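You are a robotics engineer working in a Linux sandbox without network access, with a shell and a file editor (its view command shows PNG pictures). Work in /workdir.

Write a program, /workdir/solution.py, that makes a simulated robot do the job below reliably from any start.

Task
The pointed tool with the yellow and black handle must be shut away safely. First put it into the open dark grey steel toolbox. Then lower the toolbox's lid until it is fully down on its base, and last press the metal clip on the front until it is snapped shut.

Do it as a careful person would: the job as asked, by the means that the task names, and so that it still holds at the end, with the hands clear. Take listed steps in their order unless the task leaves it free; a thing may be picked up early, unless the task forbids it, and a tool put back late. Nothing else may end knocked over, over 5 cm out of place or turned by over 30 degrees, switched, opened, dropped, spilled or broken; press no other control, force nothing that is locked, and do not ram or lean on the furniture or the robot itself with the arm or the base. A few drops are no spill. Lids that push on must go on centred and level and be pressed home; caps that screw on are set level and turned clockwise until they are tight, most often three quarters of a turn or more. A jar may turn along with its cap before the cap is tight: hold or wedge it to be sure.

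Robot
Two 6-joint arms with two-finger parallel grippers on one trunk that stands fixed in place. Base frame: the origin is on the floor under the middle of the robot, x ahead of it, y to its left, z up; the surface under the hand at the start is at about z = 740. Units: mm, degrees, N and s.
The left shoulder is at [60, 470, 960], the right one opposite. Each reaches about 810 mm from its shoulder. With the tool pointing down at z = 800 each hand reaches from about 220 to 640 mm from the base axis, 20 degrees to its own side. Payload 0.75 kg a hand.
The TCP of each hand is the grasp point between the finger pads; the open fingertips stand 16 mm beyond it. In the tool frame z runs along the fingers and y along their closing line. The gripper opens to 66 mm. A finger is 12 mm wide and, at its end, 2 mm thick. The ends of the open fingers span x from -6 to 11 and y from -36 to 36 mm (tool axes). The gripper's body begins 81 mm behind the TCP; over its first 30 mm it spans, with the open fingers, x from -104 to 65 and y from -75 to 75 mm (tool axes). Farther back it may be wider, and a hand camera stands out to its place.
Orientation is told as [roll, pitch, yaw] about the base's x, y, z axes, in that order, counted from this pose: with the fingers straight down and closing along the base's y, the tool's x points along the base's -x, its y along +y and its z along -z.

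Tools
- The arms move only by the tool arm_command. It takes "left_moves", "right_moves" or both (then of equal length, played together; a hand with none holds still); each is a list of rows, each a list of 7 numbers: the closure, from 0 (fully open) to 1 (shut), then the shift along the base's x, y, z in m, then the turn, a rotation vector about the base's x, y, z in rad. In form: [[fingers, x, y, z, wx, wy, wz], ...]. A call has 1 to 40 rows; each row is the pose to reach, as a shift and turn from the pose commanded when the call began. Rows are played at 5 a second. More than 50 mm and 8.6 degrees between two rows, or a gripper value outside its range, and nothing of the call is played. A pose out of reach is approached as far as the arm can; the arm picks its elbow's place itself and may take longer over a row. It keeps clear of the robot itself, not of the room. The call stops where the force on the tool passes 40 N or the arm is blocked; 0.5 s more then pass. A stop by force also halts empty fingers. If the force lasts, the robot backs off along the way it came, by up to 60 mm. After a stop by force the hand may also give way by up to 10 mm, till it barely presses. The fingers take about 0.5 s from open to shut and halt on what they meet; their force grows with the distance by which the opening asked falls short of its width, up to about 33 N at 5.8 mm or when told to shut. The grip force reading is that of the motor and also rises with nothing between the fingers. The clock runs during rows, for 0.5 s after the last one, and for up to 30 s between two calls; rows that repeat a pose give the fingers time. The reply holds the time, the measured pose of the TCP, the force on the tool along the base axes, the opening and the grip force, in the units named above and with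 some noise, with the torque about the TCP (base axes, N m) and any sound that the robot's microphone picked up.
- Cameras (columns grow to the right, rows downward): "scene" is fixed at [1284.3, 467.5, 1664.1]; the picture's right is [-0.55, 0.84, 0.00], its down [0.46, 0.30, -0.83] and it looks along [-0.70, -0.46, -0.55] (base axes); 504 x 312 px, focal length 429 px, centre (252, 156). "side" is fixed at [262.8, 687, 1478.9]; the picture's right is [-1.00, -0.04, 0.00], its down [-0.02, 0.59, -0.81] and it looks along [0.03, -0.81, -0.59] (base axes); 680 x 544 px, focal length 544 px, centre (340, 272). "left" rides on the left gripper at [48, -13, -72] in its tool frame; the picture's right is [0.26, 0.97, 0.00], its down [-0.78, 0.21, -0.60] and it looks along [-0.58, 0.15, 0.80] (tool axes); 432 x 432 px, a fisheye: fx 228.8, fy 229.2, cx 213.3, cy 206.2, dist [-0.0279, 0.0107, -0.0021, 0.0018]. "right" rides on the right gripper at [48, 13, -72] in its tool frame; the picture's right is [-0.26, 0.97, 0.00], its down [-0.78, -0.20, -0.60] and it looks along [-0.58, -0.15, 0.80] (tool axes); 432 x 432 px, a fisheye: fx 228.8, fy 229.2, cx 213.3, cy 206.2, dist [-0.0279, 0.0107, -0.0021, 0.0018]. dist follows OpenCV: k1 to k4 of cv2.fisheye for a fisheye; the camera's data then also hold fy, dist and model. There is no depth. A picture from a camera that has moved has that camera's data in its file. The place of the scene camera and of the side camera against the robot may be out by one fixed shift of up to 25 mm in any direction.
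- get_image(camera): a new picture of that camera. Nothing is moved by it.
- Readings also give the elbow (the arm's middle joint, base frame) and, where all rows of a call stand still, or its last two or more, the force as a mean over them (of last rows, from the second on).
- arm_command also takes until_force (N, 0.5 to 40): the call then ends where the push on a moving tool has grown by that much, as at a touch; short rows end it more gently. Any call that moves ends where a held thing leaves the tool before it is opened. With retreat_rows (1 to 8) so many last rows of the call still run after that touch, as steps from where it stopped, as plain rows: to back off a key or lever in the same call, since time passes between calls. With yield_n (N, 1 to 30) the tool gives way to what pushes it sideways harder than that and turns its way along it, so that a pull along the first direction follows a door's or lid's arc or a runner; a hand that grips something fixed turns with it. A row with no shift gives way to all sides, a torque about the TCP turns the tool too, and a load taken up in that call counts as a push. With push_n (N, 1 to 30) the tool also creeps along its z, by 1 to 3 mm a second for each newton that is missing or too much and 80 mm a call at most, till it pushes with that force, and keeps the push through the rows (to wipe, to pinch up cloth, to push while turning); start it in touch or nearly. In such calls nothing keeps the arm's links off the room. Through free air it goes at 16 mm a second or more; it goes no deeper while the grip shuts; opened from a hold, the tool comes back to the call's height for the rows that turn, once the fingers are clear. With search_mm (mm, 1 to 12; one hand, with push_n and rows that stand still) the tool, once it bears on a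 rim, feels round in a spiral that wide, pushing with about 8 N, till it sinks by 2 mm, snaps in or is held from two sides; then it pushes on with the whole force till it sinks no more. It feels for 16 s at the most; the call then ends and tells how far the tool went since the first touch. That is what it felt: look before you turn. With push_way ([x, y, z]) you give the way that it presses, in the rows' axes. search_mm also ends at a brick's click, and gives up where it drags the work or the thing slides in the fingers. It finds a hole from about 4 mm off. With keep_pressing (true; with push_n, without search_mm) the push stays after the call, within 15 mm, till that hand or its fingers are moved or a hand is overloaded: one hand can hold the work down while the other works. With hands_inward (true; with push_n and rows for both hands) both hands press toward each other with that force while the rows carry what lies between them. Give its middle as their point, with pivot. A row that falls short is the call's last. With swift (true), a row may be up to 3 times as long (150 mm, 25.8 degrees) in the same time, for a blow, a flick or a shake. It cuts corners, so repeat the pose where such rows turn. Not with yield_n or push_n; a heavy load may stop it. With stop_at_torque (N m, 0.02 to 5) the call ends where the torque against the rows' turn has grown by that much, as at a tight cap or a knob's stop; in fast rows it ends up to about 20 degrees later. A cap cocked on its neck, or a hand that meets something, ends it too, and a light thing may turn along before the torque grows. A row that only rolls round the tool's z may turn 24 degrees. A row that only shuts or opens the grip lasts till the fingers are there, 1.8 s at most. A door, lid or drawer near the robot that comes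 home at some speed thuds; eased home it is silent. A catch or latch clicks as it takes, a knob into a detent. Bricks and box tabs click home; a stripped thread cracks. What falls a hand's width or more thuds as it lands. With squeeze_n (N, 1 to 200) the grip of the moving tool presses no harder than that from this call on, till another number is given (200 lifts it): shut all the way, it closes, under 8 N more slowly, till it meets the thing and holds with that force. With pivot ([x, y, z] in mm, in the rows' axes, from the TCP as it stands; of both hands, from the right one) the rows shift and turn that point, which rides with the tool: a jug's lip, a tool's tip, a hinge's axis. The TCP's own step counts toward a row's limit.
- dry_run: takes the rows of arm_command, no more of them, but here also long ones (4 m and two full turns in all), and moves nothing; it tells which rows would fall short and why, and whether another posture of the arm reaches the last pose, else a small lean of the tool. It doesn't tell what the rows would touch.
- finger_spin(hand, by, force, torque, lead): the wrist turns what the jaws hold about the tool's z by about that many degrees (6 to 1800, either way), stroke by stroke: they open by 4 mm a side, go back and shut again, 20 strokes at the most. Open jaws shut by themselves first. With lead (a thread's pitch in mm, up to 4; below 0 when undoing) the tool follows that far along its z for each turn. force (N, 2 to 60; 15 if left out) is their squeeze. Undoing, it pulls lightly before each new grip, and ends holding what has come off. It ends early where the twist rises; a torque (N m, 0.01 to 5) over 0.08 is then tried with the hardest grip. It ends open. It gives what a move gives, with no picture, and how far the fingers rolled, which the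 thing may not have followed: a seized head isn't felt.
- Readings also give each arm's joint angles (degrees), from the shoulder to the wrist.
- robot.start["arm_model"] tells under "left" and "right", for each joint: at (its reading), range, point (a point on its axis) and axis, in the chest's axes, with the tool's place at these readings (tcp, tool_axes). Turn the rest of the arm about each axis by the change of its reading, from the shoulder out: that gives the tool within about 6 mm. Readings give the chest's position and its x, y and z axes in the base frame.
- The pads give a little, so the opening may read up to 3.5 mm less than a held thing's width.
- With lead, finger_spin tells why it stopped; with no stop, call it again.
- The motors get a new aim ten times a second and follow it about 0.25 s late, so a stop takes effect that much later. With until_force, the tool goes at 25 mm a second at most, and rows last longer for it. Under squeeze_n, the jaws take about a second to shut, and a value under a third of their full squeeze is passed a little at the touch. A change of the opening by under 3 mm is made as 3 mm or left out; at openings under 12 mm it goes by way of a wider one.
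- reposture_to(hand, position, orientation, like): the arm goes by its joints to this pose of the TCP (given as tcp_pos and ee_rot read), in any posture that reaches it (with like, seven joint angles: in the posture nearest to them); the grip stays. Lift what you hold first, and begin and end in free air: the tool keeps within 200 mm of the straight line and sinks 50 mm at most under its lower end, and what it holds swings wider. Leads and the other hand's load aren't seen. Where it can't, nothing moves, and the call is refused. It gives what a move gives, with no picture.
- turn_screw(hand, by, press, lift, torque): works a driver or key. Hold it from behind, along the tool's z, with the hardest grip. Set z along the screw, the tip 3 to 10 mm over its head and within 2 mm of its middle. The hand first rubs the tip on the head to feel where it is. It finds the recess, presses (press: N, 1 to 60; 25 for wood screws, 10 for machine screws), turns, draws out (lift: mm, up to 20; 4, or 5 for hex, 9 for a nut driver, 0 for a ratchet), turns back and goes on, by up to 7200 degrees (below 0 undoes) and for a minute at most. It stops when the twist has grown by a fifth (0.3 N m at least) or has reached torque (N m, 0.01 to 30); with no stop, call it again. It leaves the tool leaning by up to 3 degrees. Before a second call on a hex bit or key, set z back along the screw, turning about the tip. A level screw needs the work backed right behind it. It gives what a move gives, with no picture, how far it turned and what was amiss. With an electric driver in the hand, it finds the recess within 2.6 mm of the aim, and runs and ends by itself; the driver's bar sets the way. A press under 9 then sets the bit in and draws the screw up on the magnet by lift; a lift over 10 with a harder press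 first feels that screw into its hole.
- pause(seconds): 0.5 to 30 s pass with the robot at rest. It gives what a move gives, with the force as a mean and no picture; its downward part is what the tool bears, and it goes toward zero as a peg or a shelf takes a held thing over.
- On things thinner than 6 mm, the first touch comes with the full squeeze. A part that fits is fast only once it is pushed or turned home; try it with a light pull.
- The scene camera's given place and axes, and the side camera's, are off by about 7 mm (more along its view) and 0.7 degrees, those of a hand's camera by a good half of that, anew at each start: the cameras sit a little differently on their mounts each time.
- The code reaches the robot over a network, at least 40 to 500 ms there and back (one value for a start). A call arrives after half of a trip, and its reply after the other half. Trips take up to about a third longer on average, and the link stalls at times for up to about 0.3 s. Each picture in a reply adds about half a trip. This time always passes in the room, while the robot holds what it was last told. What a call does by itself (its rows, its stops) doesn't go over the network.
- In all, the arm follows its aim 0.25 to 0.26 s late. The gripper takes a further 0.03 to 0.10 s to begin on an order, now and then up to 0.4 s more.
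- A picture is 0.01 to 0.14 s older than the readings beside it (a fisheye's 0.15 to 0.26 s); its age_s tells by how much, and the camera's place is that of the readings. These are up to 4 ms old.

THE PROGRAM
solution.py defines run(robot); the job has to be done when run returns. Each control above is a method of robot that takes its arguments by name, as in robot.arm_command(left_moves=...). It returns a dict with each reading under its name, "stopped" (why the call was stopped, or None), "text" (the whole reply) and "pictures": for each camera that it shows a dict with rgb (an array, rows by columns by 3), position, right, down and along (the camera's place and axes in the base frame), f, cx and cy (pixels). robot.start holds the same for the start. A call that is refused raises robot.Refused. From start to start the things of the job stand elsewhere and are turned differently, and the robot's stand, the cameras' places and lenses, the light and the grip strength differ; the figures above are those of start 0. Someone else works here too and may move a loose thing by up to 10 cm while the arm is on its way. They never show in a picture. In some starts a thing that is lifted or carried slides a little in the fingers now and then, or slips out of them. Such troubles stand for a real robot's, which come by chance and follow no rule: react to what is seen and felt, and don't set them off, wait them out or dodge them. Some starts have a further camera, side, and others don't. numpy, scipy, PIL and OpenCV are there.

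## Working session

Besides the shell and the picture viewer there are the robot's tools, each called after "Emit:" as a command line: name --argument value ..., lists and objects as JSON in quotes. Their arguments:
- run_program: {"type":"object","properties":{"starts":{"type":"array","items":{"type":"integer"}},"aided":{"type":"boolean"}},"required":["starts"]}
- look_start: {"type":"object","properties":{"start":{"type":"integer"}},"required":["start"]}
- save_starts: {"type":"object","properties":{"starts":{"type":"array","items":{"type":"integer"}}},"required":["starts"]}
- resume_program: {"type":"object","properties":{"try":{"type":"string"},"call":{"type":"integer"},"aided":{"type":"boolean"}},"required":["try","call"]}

Start 0 reads:
time_s: 0.0
left_tcp_pos: [285.5, 53.5, 1125.5]
left_ee_rot: [0.6, 0.4, -0.1]
left_contact_force: [-1.1, 2.5, -1.3]
left_ft_torque: [-0.04, -0.04, 0.0]
left_finger_gap: 66.1
left_grip_force: 0.1
left_joint angles: [61.5, 33.5, 0.0, 26.9, 0.2, 120.4, 61.4]
left_elbow: [163.0, 280.8, 1177.1]
right_tcp_pos: [319.1, -270.4, 1128.0]
right_ee_rot: [-0.3, 0.4, 0.1]
right_contact_force: [0.0, -0.7, -0.7]
right_ft_torque: [-0.04, 0.05, 0.0]
right_finger_gap: 66.1
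right_grip_force: 0.0
right_joint angles: [37.6, -4.5, 0.0, 82.2, 0.0, 102.9, 37.4]
right_elbow: [88.1, -448.1, 1263.8]
chest position: [0.0, -0.0, 960.0]
chest axes: [[1.0, 0.0, 0.0], [0.0, 1.0, 0.0], [0.0, 0.0, 1.0]]
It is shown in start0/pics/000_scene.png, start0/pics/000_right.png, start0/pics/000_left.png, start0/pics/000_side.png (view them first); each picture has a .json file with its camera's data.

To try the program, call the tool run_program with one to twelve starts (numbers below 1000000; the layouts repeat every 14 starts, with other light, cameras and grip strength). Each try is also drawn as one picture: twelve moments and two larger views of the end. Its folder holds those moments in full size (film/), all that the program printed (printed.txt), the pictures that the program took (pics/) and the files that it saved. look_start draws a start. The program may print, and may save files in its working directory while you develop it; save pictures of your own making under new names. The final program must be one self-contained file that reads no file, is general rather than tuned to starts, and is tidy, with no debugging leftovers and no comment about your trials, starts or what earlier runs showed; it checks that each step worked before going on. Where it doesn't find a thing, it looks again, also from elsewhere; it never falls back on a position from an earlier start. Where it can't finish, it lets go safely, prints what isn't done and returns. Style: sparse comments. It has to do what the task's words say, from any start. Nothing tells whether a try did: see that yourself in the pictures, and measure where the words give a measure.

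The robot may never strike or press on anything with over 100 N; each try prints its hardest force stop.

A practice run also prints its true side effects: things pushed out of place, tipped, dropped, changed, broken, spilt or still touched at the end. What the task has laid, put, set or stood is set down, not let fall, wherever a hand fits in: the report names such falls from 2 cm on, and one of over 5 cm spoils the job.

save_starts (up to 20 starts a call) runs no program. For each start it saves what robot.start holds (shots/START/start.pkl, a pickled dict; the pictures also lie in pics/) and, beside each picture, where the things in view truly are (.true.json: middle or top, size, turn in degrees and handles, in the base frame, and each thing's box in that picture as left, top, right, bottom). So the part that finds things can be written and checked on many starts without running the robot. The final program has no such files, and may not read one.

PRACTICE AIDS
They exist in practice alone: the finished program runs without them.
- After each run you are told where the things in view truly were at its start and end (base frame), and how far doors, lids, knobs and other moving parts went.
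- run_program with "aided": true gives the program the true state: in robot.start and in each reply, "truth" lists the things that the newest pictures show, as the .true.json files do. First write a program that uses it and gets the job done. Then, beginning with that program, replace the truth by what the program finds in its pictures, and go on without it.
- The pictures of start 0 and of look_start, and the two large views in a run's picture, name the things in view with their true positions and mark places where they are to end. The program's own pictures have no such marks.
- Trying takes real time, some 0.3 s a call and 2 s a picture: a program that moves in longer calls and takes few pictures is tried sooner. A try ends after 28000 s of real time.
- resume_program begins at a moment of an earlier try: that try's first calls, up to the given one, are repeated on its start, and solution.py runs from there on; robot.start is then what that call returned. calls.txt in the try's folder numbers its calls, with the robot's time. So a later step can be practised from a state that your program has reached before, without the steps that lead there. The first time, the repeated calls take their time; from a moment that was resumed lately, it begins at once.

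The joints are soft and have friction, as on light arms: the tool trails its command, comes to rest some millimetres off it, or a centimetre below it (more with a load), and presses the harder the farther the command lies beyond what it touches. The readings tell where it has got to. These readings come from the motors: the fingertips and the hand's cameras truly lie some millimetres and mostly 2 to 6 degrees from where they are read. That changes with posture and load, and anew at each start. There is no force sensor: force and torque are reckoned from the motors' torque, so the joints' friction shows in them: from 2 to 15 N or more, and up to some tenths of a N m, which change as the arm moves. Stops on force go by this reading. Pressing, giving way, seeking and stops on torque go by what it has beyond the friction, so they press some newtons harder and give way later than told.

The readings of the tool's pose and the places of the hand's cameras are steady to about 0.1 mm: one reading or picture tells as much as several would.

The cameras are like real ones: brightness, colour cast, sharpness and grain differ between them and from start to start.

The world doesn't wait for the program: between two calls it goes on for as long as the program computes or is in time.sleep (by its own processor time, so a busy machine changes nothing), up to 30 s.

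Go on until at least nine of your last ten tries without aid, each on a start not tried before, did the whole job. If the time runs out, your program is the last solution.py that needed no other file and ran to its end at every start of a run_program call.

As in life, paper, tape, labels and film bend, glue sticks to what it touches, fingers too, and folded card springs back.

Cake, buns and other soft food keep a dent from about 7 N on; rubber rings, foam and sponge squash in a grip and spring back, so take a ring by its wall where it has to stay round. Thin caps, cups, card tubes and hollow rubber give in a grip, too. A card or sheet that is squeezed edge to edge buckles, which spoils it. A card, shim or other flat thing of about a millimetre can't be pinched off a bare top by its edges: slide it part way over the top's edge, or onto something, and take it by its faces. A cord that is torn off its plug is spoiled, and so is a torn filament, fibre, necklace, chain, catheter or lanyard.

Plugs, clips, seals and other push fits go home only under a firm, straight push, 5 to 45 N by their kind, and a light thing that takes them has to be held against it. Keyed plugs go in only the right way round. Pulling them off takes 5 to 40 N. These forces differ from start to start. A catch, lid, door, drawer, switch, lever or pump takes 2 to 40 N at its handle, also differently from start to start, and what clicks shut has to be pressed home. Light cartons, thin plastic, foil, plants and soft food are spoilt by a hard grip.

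```bash
cd /workdir; ls -laR . | head -50; cat start0/pics/*.json; nproc; python3 -c "import cv2, scipy, numpy; print(cv2.__version__, scipy.__version__, numpy.__version__)"
```

```text
.:
total 16
drwxr-xr-x  4 agent agent 4096 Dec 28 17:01 .
drwxr-xr-x 22 root  root  4096 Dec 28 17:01 ..
drwxr-xr-x  2 agent agent 4096 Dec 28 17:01 pics
drwxr-xr-x  3 agent agent 4096 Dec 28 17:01 start0

./pics:
total 8
drwxr-xr-x 2 agent agent 4096 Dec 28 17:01 .
drwxr-xr-x 4 agent agent 4096 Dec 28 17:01 ..

./start0:
total 12
drwxr-xr-x 3 agent agent 4096 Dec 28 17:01 .
drwxr-xr-x 4 agent agent 4096 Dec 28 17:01 ..
drwxr-xr-x 2 agent agent 4096 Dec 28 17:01 pics

./start0/pics:
total 1424
drwxr-xr-x 2 agent agent   4096 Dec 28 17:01 .
drwxr-xr-x 3 agent agent   4096 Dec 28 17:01 ..
-rw-r--r-- 1 agent agent    271 Jan  1  1970 000_left.json
-rw-r--r-- 1 agent agent 299615 Jan  1  1970 000_left.png
-rw-r--r-- 1 agent agent    273 Jan  1  1970 000_right.json
-rw-r--r-- 1 agent agent 244596 Jan  1  1970 000_right.png
-rw-r--r-- 1 agent agent    197 Jan  1  1970 000_scene.json
-rw-r--r-- 1 agent agent 273864 Jan  1  1970 000_scene.png
-rw-r--r-- 1 agent agent    196 Jan  1  1970 000_side.json
-rw-r--r-- 1 agent agent 607692 Jan  1  1970 000_side.png
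{"position": [238.5, 39.6, 1197.7], "right": [-0.2536, 0.9673, 0.012], "down": [0.7811, 0.1974, 0.5924], "along": [0.5707, 0.1596, -0.8055], "f": 228.8, "cx": 213.3, "cy": 206.2, "fy": 229.2, "dist": [-0.0279, 0.0107, -0.0021, 0.0018], "model": "fisheye", "age_s": 0.254}{"position": [272.0, -257.1, 1200.6], "right": [0.2542, 0.9672, -0.0084], "down": [0.7801, -0.2, 0.5928], "along": [0.5717, -0.1572, -0.8053], "f": 228.8, "cx": 213.3, "cy": 206.2, "fy": 229.2, "dist": [-0.0279, 0.0107, -0.0021, 0.0018], "model": "fisheye", "age_s": 0.218}{"position": [1284.3, 467.5, 1664.1], "right": [-0.5469, 0.8372, 0.0], "down": [0.4636, 0.3028, -0.8327], "along": [-0.6971, -0.4554, -0.5537], "f": 428.6, "cx": 252.0, "cy": 156.0, "age_s": 0.066}{"position": [262.8, 687.0, 1478.9], "right": [-0.9992, -0.0404, 0.0], "down": [-0.0237, 0.587, -0.8092], "along": [0.0327, -0.8085, -0.5875], "f": 544.4, "cx": 340.0, "cy": 272.0, "age_s": 0.103}2
4.12.0 1.16.1 2.3.5
```

View /workdir/start0/pics/000_scene.png

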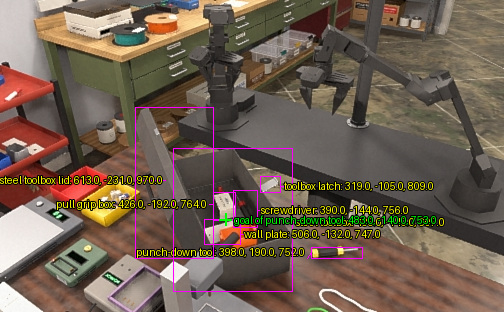

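View /workdir/start0/pics/000_side.png

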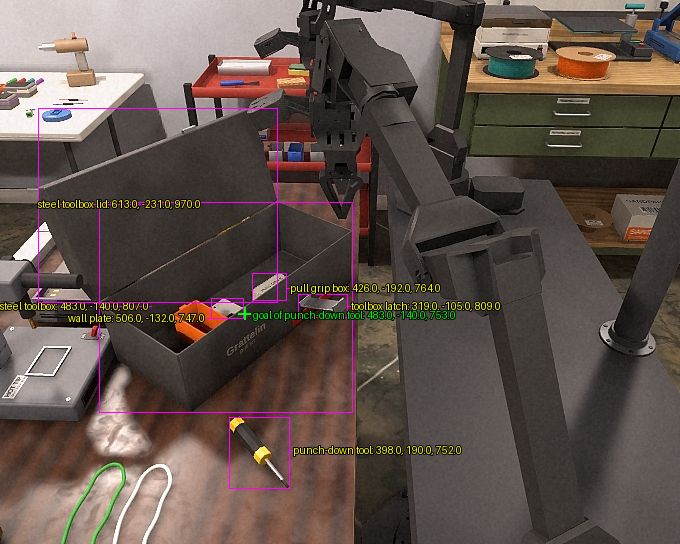

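View /workdir/start0/pics/000_left.png

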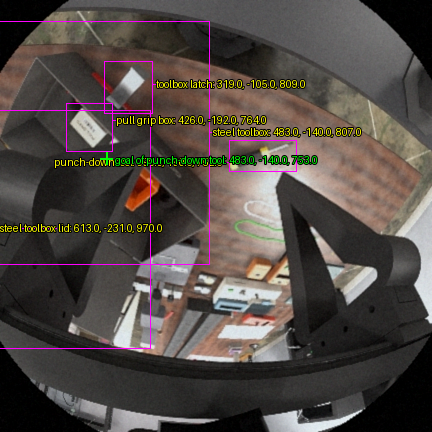

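View /workdir/start0/pics/000_right.png

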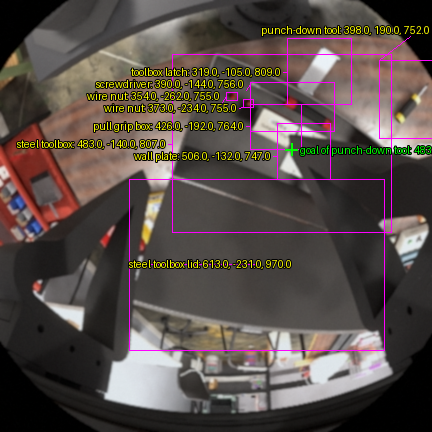

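Emit:
save_starts --starts '[0,1,2,3,4,5,6,7,8,9,10,11,12,13,14,15,16,17,18,19]'

```text
shots/0: start.pkl, pics/000_scene.true.json, pics/000_right.true.json, pics/000_left.true.json, pics/000_side.true.json
shots/1: start.pkl, pics/000_scene.true.json, pics/000_right.true.json, pics/000_left.true.json, pics/000_side.true.json
shots/2: start.pkl, pics/000_scene.true.json, pics/000_right.true.json, pics/000_left.true.json, pics/000_side.true.json
shots/3: start.pkl, pics/000_scene.true.json, pics/000_right.true.json, pics/000_left.true.json, pics/000_side.true.json
shots/4: start.pkl, pics/000_scene.true.json, pics/000_right.true.json, pics/000_left.true.json, pics/000_side.true.json
shots/5: start.pkl, pics/000_scene.true.json, pics/000_right.true.json, pics/000_left.true.json, pics/000_side.true.json
shots/6: start.pkl, pics/000_scene.true.json, pics/000_right.true.json, pics/000_left.true.json, pics/000_side.true.json
shots/7: start.pkl, pics/000_scene.true.json, pics/000_right.true.json, pics/000_left.true.json, pics/000_side.true.json
shots/8: start.pkl, pics/000_scene.true.json, pics/000_right.true.json, pics/000_left.true.json, pics/000_side.true.json
shots/9: start.pkl, pics/000_scene.true.json, pics/000_right.true.json, pics/000_left.true.json, pics/000_side.true.json
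shots/10: start.pkl, pics/000_scene.true.json, pics/000_right.true.json, pics/000_left.true.json, pics/000_side.true.json
shots/11: start.pkl, pics/000_scene.true.json, pics/000_right.true.json, pics/000_left.true.json, pics/000_side.true.json
shots/12: start.pkl, pics/000_scene.true.json, pics/000_right.true.json, pics/000_left.true.json, pics/000_side.true.json
shots/13: start.pkl, pics/000_scene.true.json, pics/000_right.true.json, pics/000_left.true.json, pics/000_side.true.json
shots/14: start.pkl, pics/000_scene.true.json, pics/000_right.true.json, pics/000_left.true.json, pics/000_side.true.json
shots/15: start.pkl, pics/000_scene.true.json, pics/000_right.true.json, pics/000_left.true.json, pics/000_side.true.json
shots/16: start.pkl, pics/000_scene.true.json, pics/000_right.true.json, pics/000_left.true.json, pics/000_side.true.json
shots/17: start.pkl, pics/000_scene.true.json, pics/000_right.true.json, pics/000_left.true.json, pics/000_side.true.json
shots/18: start.pkl, pics/000_scene.true.json, pics/000_right.true.json, pics/000_left.true.json, pics/000_side.true.json
shots/19: start.pkl, pics/000_scene.true.json, pics/000_right.true.json, pics/000_left.true.json, pics/000_side.true.json
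```

```bash
cd /workdir; ls shots/0 shots/0/pics shots/1/pics; cat shots/0/pics/000_side.true.json; echo; python3 -c "
import pickle
d=pickle.load(open('shots/0/start.pkl','rb'))
for k,v in d.items():
    if k=='pictures':
        for c,p in v.items(): print(c,{a:(b if a!='rgb' else b.shape) for a,b in p.items()})
    else: print(k,':',v)
"
```

```text
shots/0:
pics
start.pkl

shots/0/pics:
000_left.json
000_left.png
000_left.true.json
000_right.json
000_right.png
000_right.true.json
000_scene.json
000_scene.png
000_scene.true.json
000_side.json
000_side.png
000_side.true.json

shots/1/pics:
000_left.json
000_left.png
000_left.true.json
000_right.json
000_right.png
000_right.true.json
000_scene.json
000_scene.png
000_scene.true.json
000_side.json
000_side.png
000_side.true.json
{"time_s": 0.0, "things": [{"name": "punch-down tool", "centre": [398.0, 190.0, 752.0], "size": [150.0, 22.0, 24.0], "yaw": 131.0, "tilt": 0, "foot_top_z": [740.0, 764.0], "box": [229, 417, 289, 488]}, {"name": "steel toolbox", "centre": [483.0, -140.0, 807.0], "size": [460.0, 210.0, 135.0], "yaw": -125.0, "tilt": 0, "foot_top_z": [740.0, 875.0], "box": [99, 202, 352, 412]}, {"name": "steel toolbox lid", "centre": [613.0, -231.0, 970.0], "handles": [[659.0, -263.0, 955.0]], "moves": "turns", "axis": [0.57, 0.82, 0.0], "pivot": [569.0, -200.0, 876.0], "now": 105.0, "shut_open": [0.0, 105.0], "box": [38, 108, 277, 302]}, {"name": "toolbox latch", "centre": [319.0, -105.0, 809.0], "handles": [[284.0, -81.0, 817.0]], "moves": "turns", "axis": [-0.57, -0.82, 0.0], "pivot": [357.0, -131.0, 800.0], "now": 70.0, "shut_open": [0.0, 70.0], "box": [298, 294, 347, 317]}, {"name": "wire nut", "centre": [354.0, -262.0, 755.0], "size": [16.0, 16.0, 22.0], "yaw": -119.0, "tilt": 0, "foot_top_z": [744.0, 766.0]},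 {"name": "wire nut", "centre": [373.0, -234.0, 755.0], "size": [16.0, 16.0, 22.0], "yaw": -124.0, "tilt": 0, "foot_top_z": [744.0, 766.0]}, {"name": "pull grip box", "centre": [426.0, -192.0, 764.0], "size": [80.0, 50.0, 40.0], "yaw": -127.0, "tilt": 0, "foot_top_z": [744.0, 784.0], "box": [252, 273, 286, 300]}, {"name": "screwdriver", "centre": [390.0, -144.0, 756.0], "size": [190.0, 22.0, 24.0], "yaw": -126.0, "tilt": 0, "foot_top_z": [744.0, 768.0]}, {"name": "wall plate", "centre": [506.0, -132.0, 747.0], "size": [70.0, 114.0, 7.0], "yaw": -123.0, "tilt": 0, "foot_top_z": [744.0, 750.0], "box": [211, 298, 243, 318]}]}
stopped : None
text : time_s: 0.0
left_tcp_pos: [285.5, 53.5, 1125.5]
left_ee_rot: [0.6, 0.4, -0.1]
left_contact_force: [-1.1, 2.5, -1.3]
left_ft_torque: [-0.04, -0.04, 0.0]
left_finger_gap: 66.1
left_grip_force: 0.1
left_joint angles: [61.5, 33.5, 0.0, 26.9, 0.2, 120.4, 61.4]
left_elbow: [163.0, 280.8, 1177.1]
right_tcp_pos: [319.1, -270.4, 1128.0]
right_ee_rot: [-0.3, 0.4, 0.1]
right_contact_force: [0.0, -0.7, -0.7]
right_ft_torque: [-0.04, 0.05, 0.0]
right_finger_gap: 66.1
right_grip_force: 0.0
right_joint angles: [37.6, -4.5, 0.0, 82.2, 0.0, 102.9, 37.4]
right_elbow: [88.1, -448.1, 1263.8]
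chest position: [0.0, -0.0, 960.0]
chest axes: [[1.0, 0.0, 0.0], [0.0, 1.0, 0.0], [0.0, 0.0, 1.0]]
time_s : 0.0
left_tcp_pos : [285.5, 53.5, 1125.5]
left_ee_rot : [0.6, 0.4, -0.1]
left_contact_force : [-1.1, 2.5, -1.3]
left_ft_torque : [-0.04, -0.04, 0.0]
left_finger_gap : 66.1
left_grip_force : 0.1
left_joint angles : [61.5, 33.5, 0.0, 26.9, 0.2, 120.4, 61.4]
left_elbow : [163.0, 280.8, 1177.1]
right_tcp_pos : [319.1, -270.4, 1128.0]
right_ee_rot : [-0.3, 0.4, 0.1]
right_contact_force : [0.0, -0.7, -0.7]
right_ft_torque : [-0.04, 0.05, 0.0]
right_finger_gap : 66.1
right_grip_force : 0.0
right_joint angles : [37.6, -4.5, 0.0, 82.2, 0.0, 102.9, 37.4]
right_elbow : [88.1, -448.1, 1263.8]
chest position : [0.0, -0.0, 960.0]
chest axes : [[1.0, 0.0, 0.0], [0.0, 1.0, 0.0], [0.0, 0.0, 1.0]]
scene {'position': array([1284.3,  467.5, 1664.1]), 'right': array([-0.5469,  0.8372,  0.    ]), 'down': array([ 0.4636,  0.3028, -0.8327]), 'along': array([-0.6971, -0.4554, -0.5537]), 'f': 428.6, 'cx': 252.0, 'cy': 156.0, 'age_s': 0.066, 'rgb': (312, 504, 3)}
right {'position': array([ 272. , -257.1, 1200.6]), 'right': array([ 0.2542,  0.9672, -0.0084]), 'down': array([ 0.7801, -0.2   ,  0.5928]), 'along': array([ 0.5717, -0.1572, -0.8053]), 'f': 228.8, 'cx': 213.3, 'cy': 206.2, 'fy': 229.2, 'dist': array([-0.0279,  0.0107, -0.0021,  0.0018]), 'model': 'fisheye', 'age_s': 0.218, 'rgb': (432, 432, 3)}
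left {'position': array([ 238.5,   39.6, 1197.7]), 'right': array([-0.2536,  0.9673,  0.012 ]), 'down': array([0.7811, 0.1974, 0.5924]), 'along': array([ 0.5707,  0.1596, -0.8055]), 'f': 228.8, 'cx': 213.3, 'cy': 206.2, 'fy': 229.2, 'dist': array([-0.0279,  0.0107, -0.0021,  0.0018]), 'model': 'fisheye', 'age_s': 0.254, 'rgb': (432, 432, 3)}
side {'position': array([ 262.8,  687. , 1478.9]), 'right': array([-0.9992, -0.0404,  0.    ]), 'down': array([-0.0237,  0.587 , -0.8092]), 'along': array([ 0.0327, -0.8085, -0.5875]), 'f': 544.4, 'cx': 340.0, 'cy': 272.0, 'age_s': 0.103, 'rgb': (544, 680, 3)}
arm_model : {'left': {'at': [61.51, 33.54, 0.0, 26.87, 0.15, 120.39, 61.44], 'range': [[-175.0, 175.0], [-104.0, 70.0], [0.0, 0.0], [2.0, 178.0], [-175.0, 175.0], [-105.0, 126.0], [-175.0, 175.0]], 'point': [[60.0, 470.0, -48.1], [60.0, 470.0, 0.0], [60.0, 470.0, 0.0], [162.7, 280.7, 217.2], [245.7, 127.8, 315.9], [287.1, 51.4, 365.3], [286.2, 52.6, 260.6]], 'axis': [[0.0, 0.0, -1.0], [0.8789, 0.4769, 0.0], [0.0, 0.0, 0.0], [0.8789, 0.4769, 0.0], [-0.4147, 0.7643, -0.4939], [0.8796, 0.4758, -0.0023], [0.0086, -0.0111, 0.9999]], 'slides': [False, False, False, False, False, False, False], 'tcp': [285.5, 53.6, 165.6], 'tool_axes': [[-1.0, 0.0018, 0.0079], [0.0019, 0.9999, 0.0111], [-0.0078, 0.0111, -0.9999]]}, 'right': {'at': [37.6, -4.48, 0.0, 82.17, -0.01, 102.86, 37.41], 'range': [[-175.0, 175.0], [-104.0, 70.0], [0.0, 0.0], [2.0, 178.0], [-175.0, 175.0], [-105.0, 126.0], [-175.0, 175.0]], 'point': [[60.0, -470.0, -48.0], [60.0, -470.0, 0.0], [60.0, -470.0, 0.0], [88.5, -448.1, 303.7], [243.3, -328.9, 346.4], [320.7, -269.3, 367.7], [319.9, -269.9, 263.0]], 'axis': [[0.0, 0.0, 1.0], [-0.6101, 0.7923, 0.0], [0.0, 0.0, 0.0], [-0.6101, 0.7923, 0.0], [0.7741, 0.5961, 0.2132], [-0.6101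, 0.7924, -0.0002], [-0.0075, -0.006, -1.0]], 'slides': [False, False, False, False, False, False, False], 'tcp': [319.3, -270.4, 168.0], 'tool_axes': [[-1.0, -0.0023, 0.0067], [-0.0024, 1.0, -0.0059], [-0.0067, -0.006, -1.0]]}}
```

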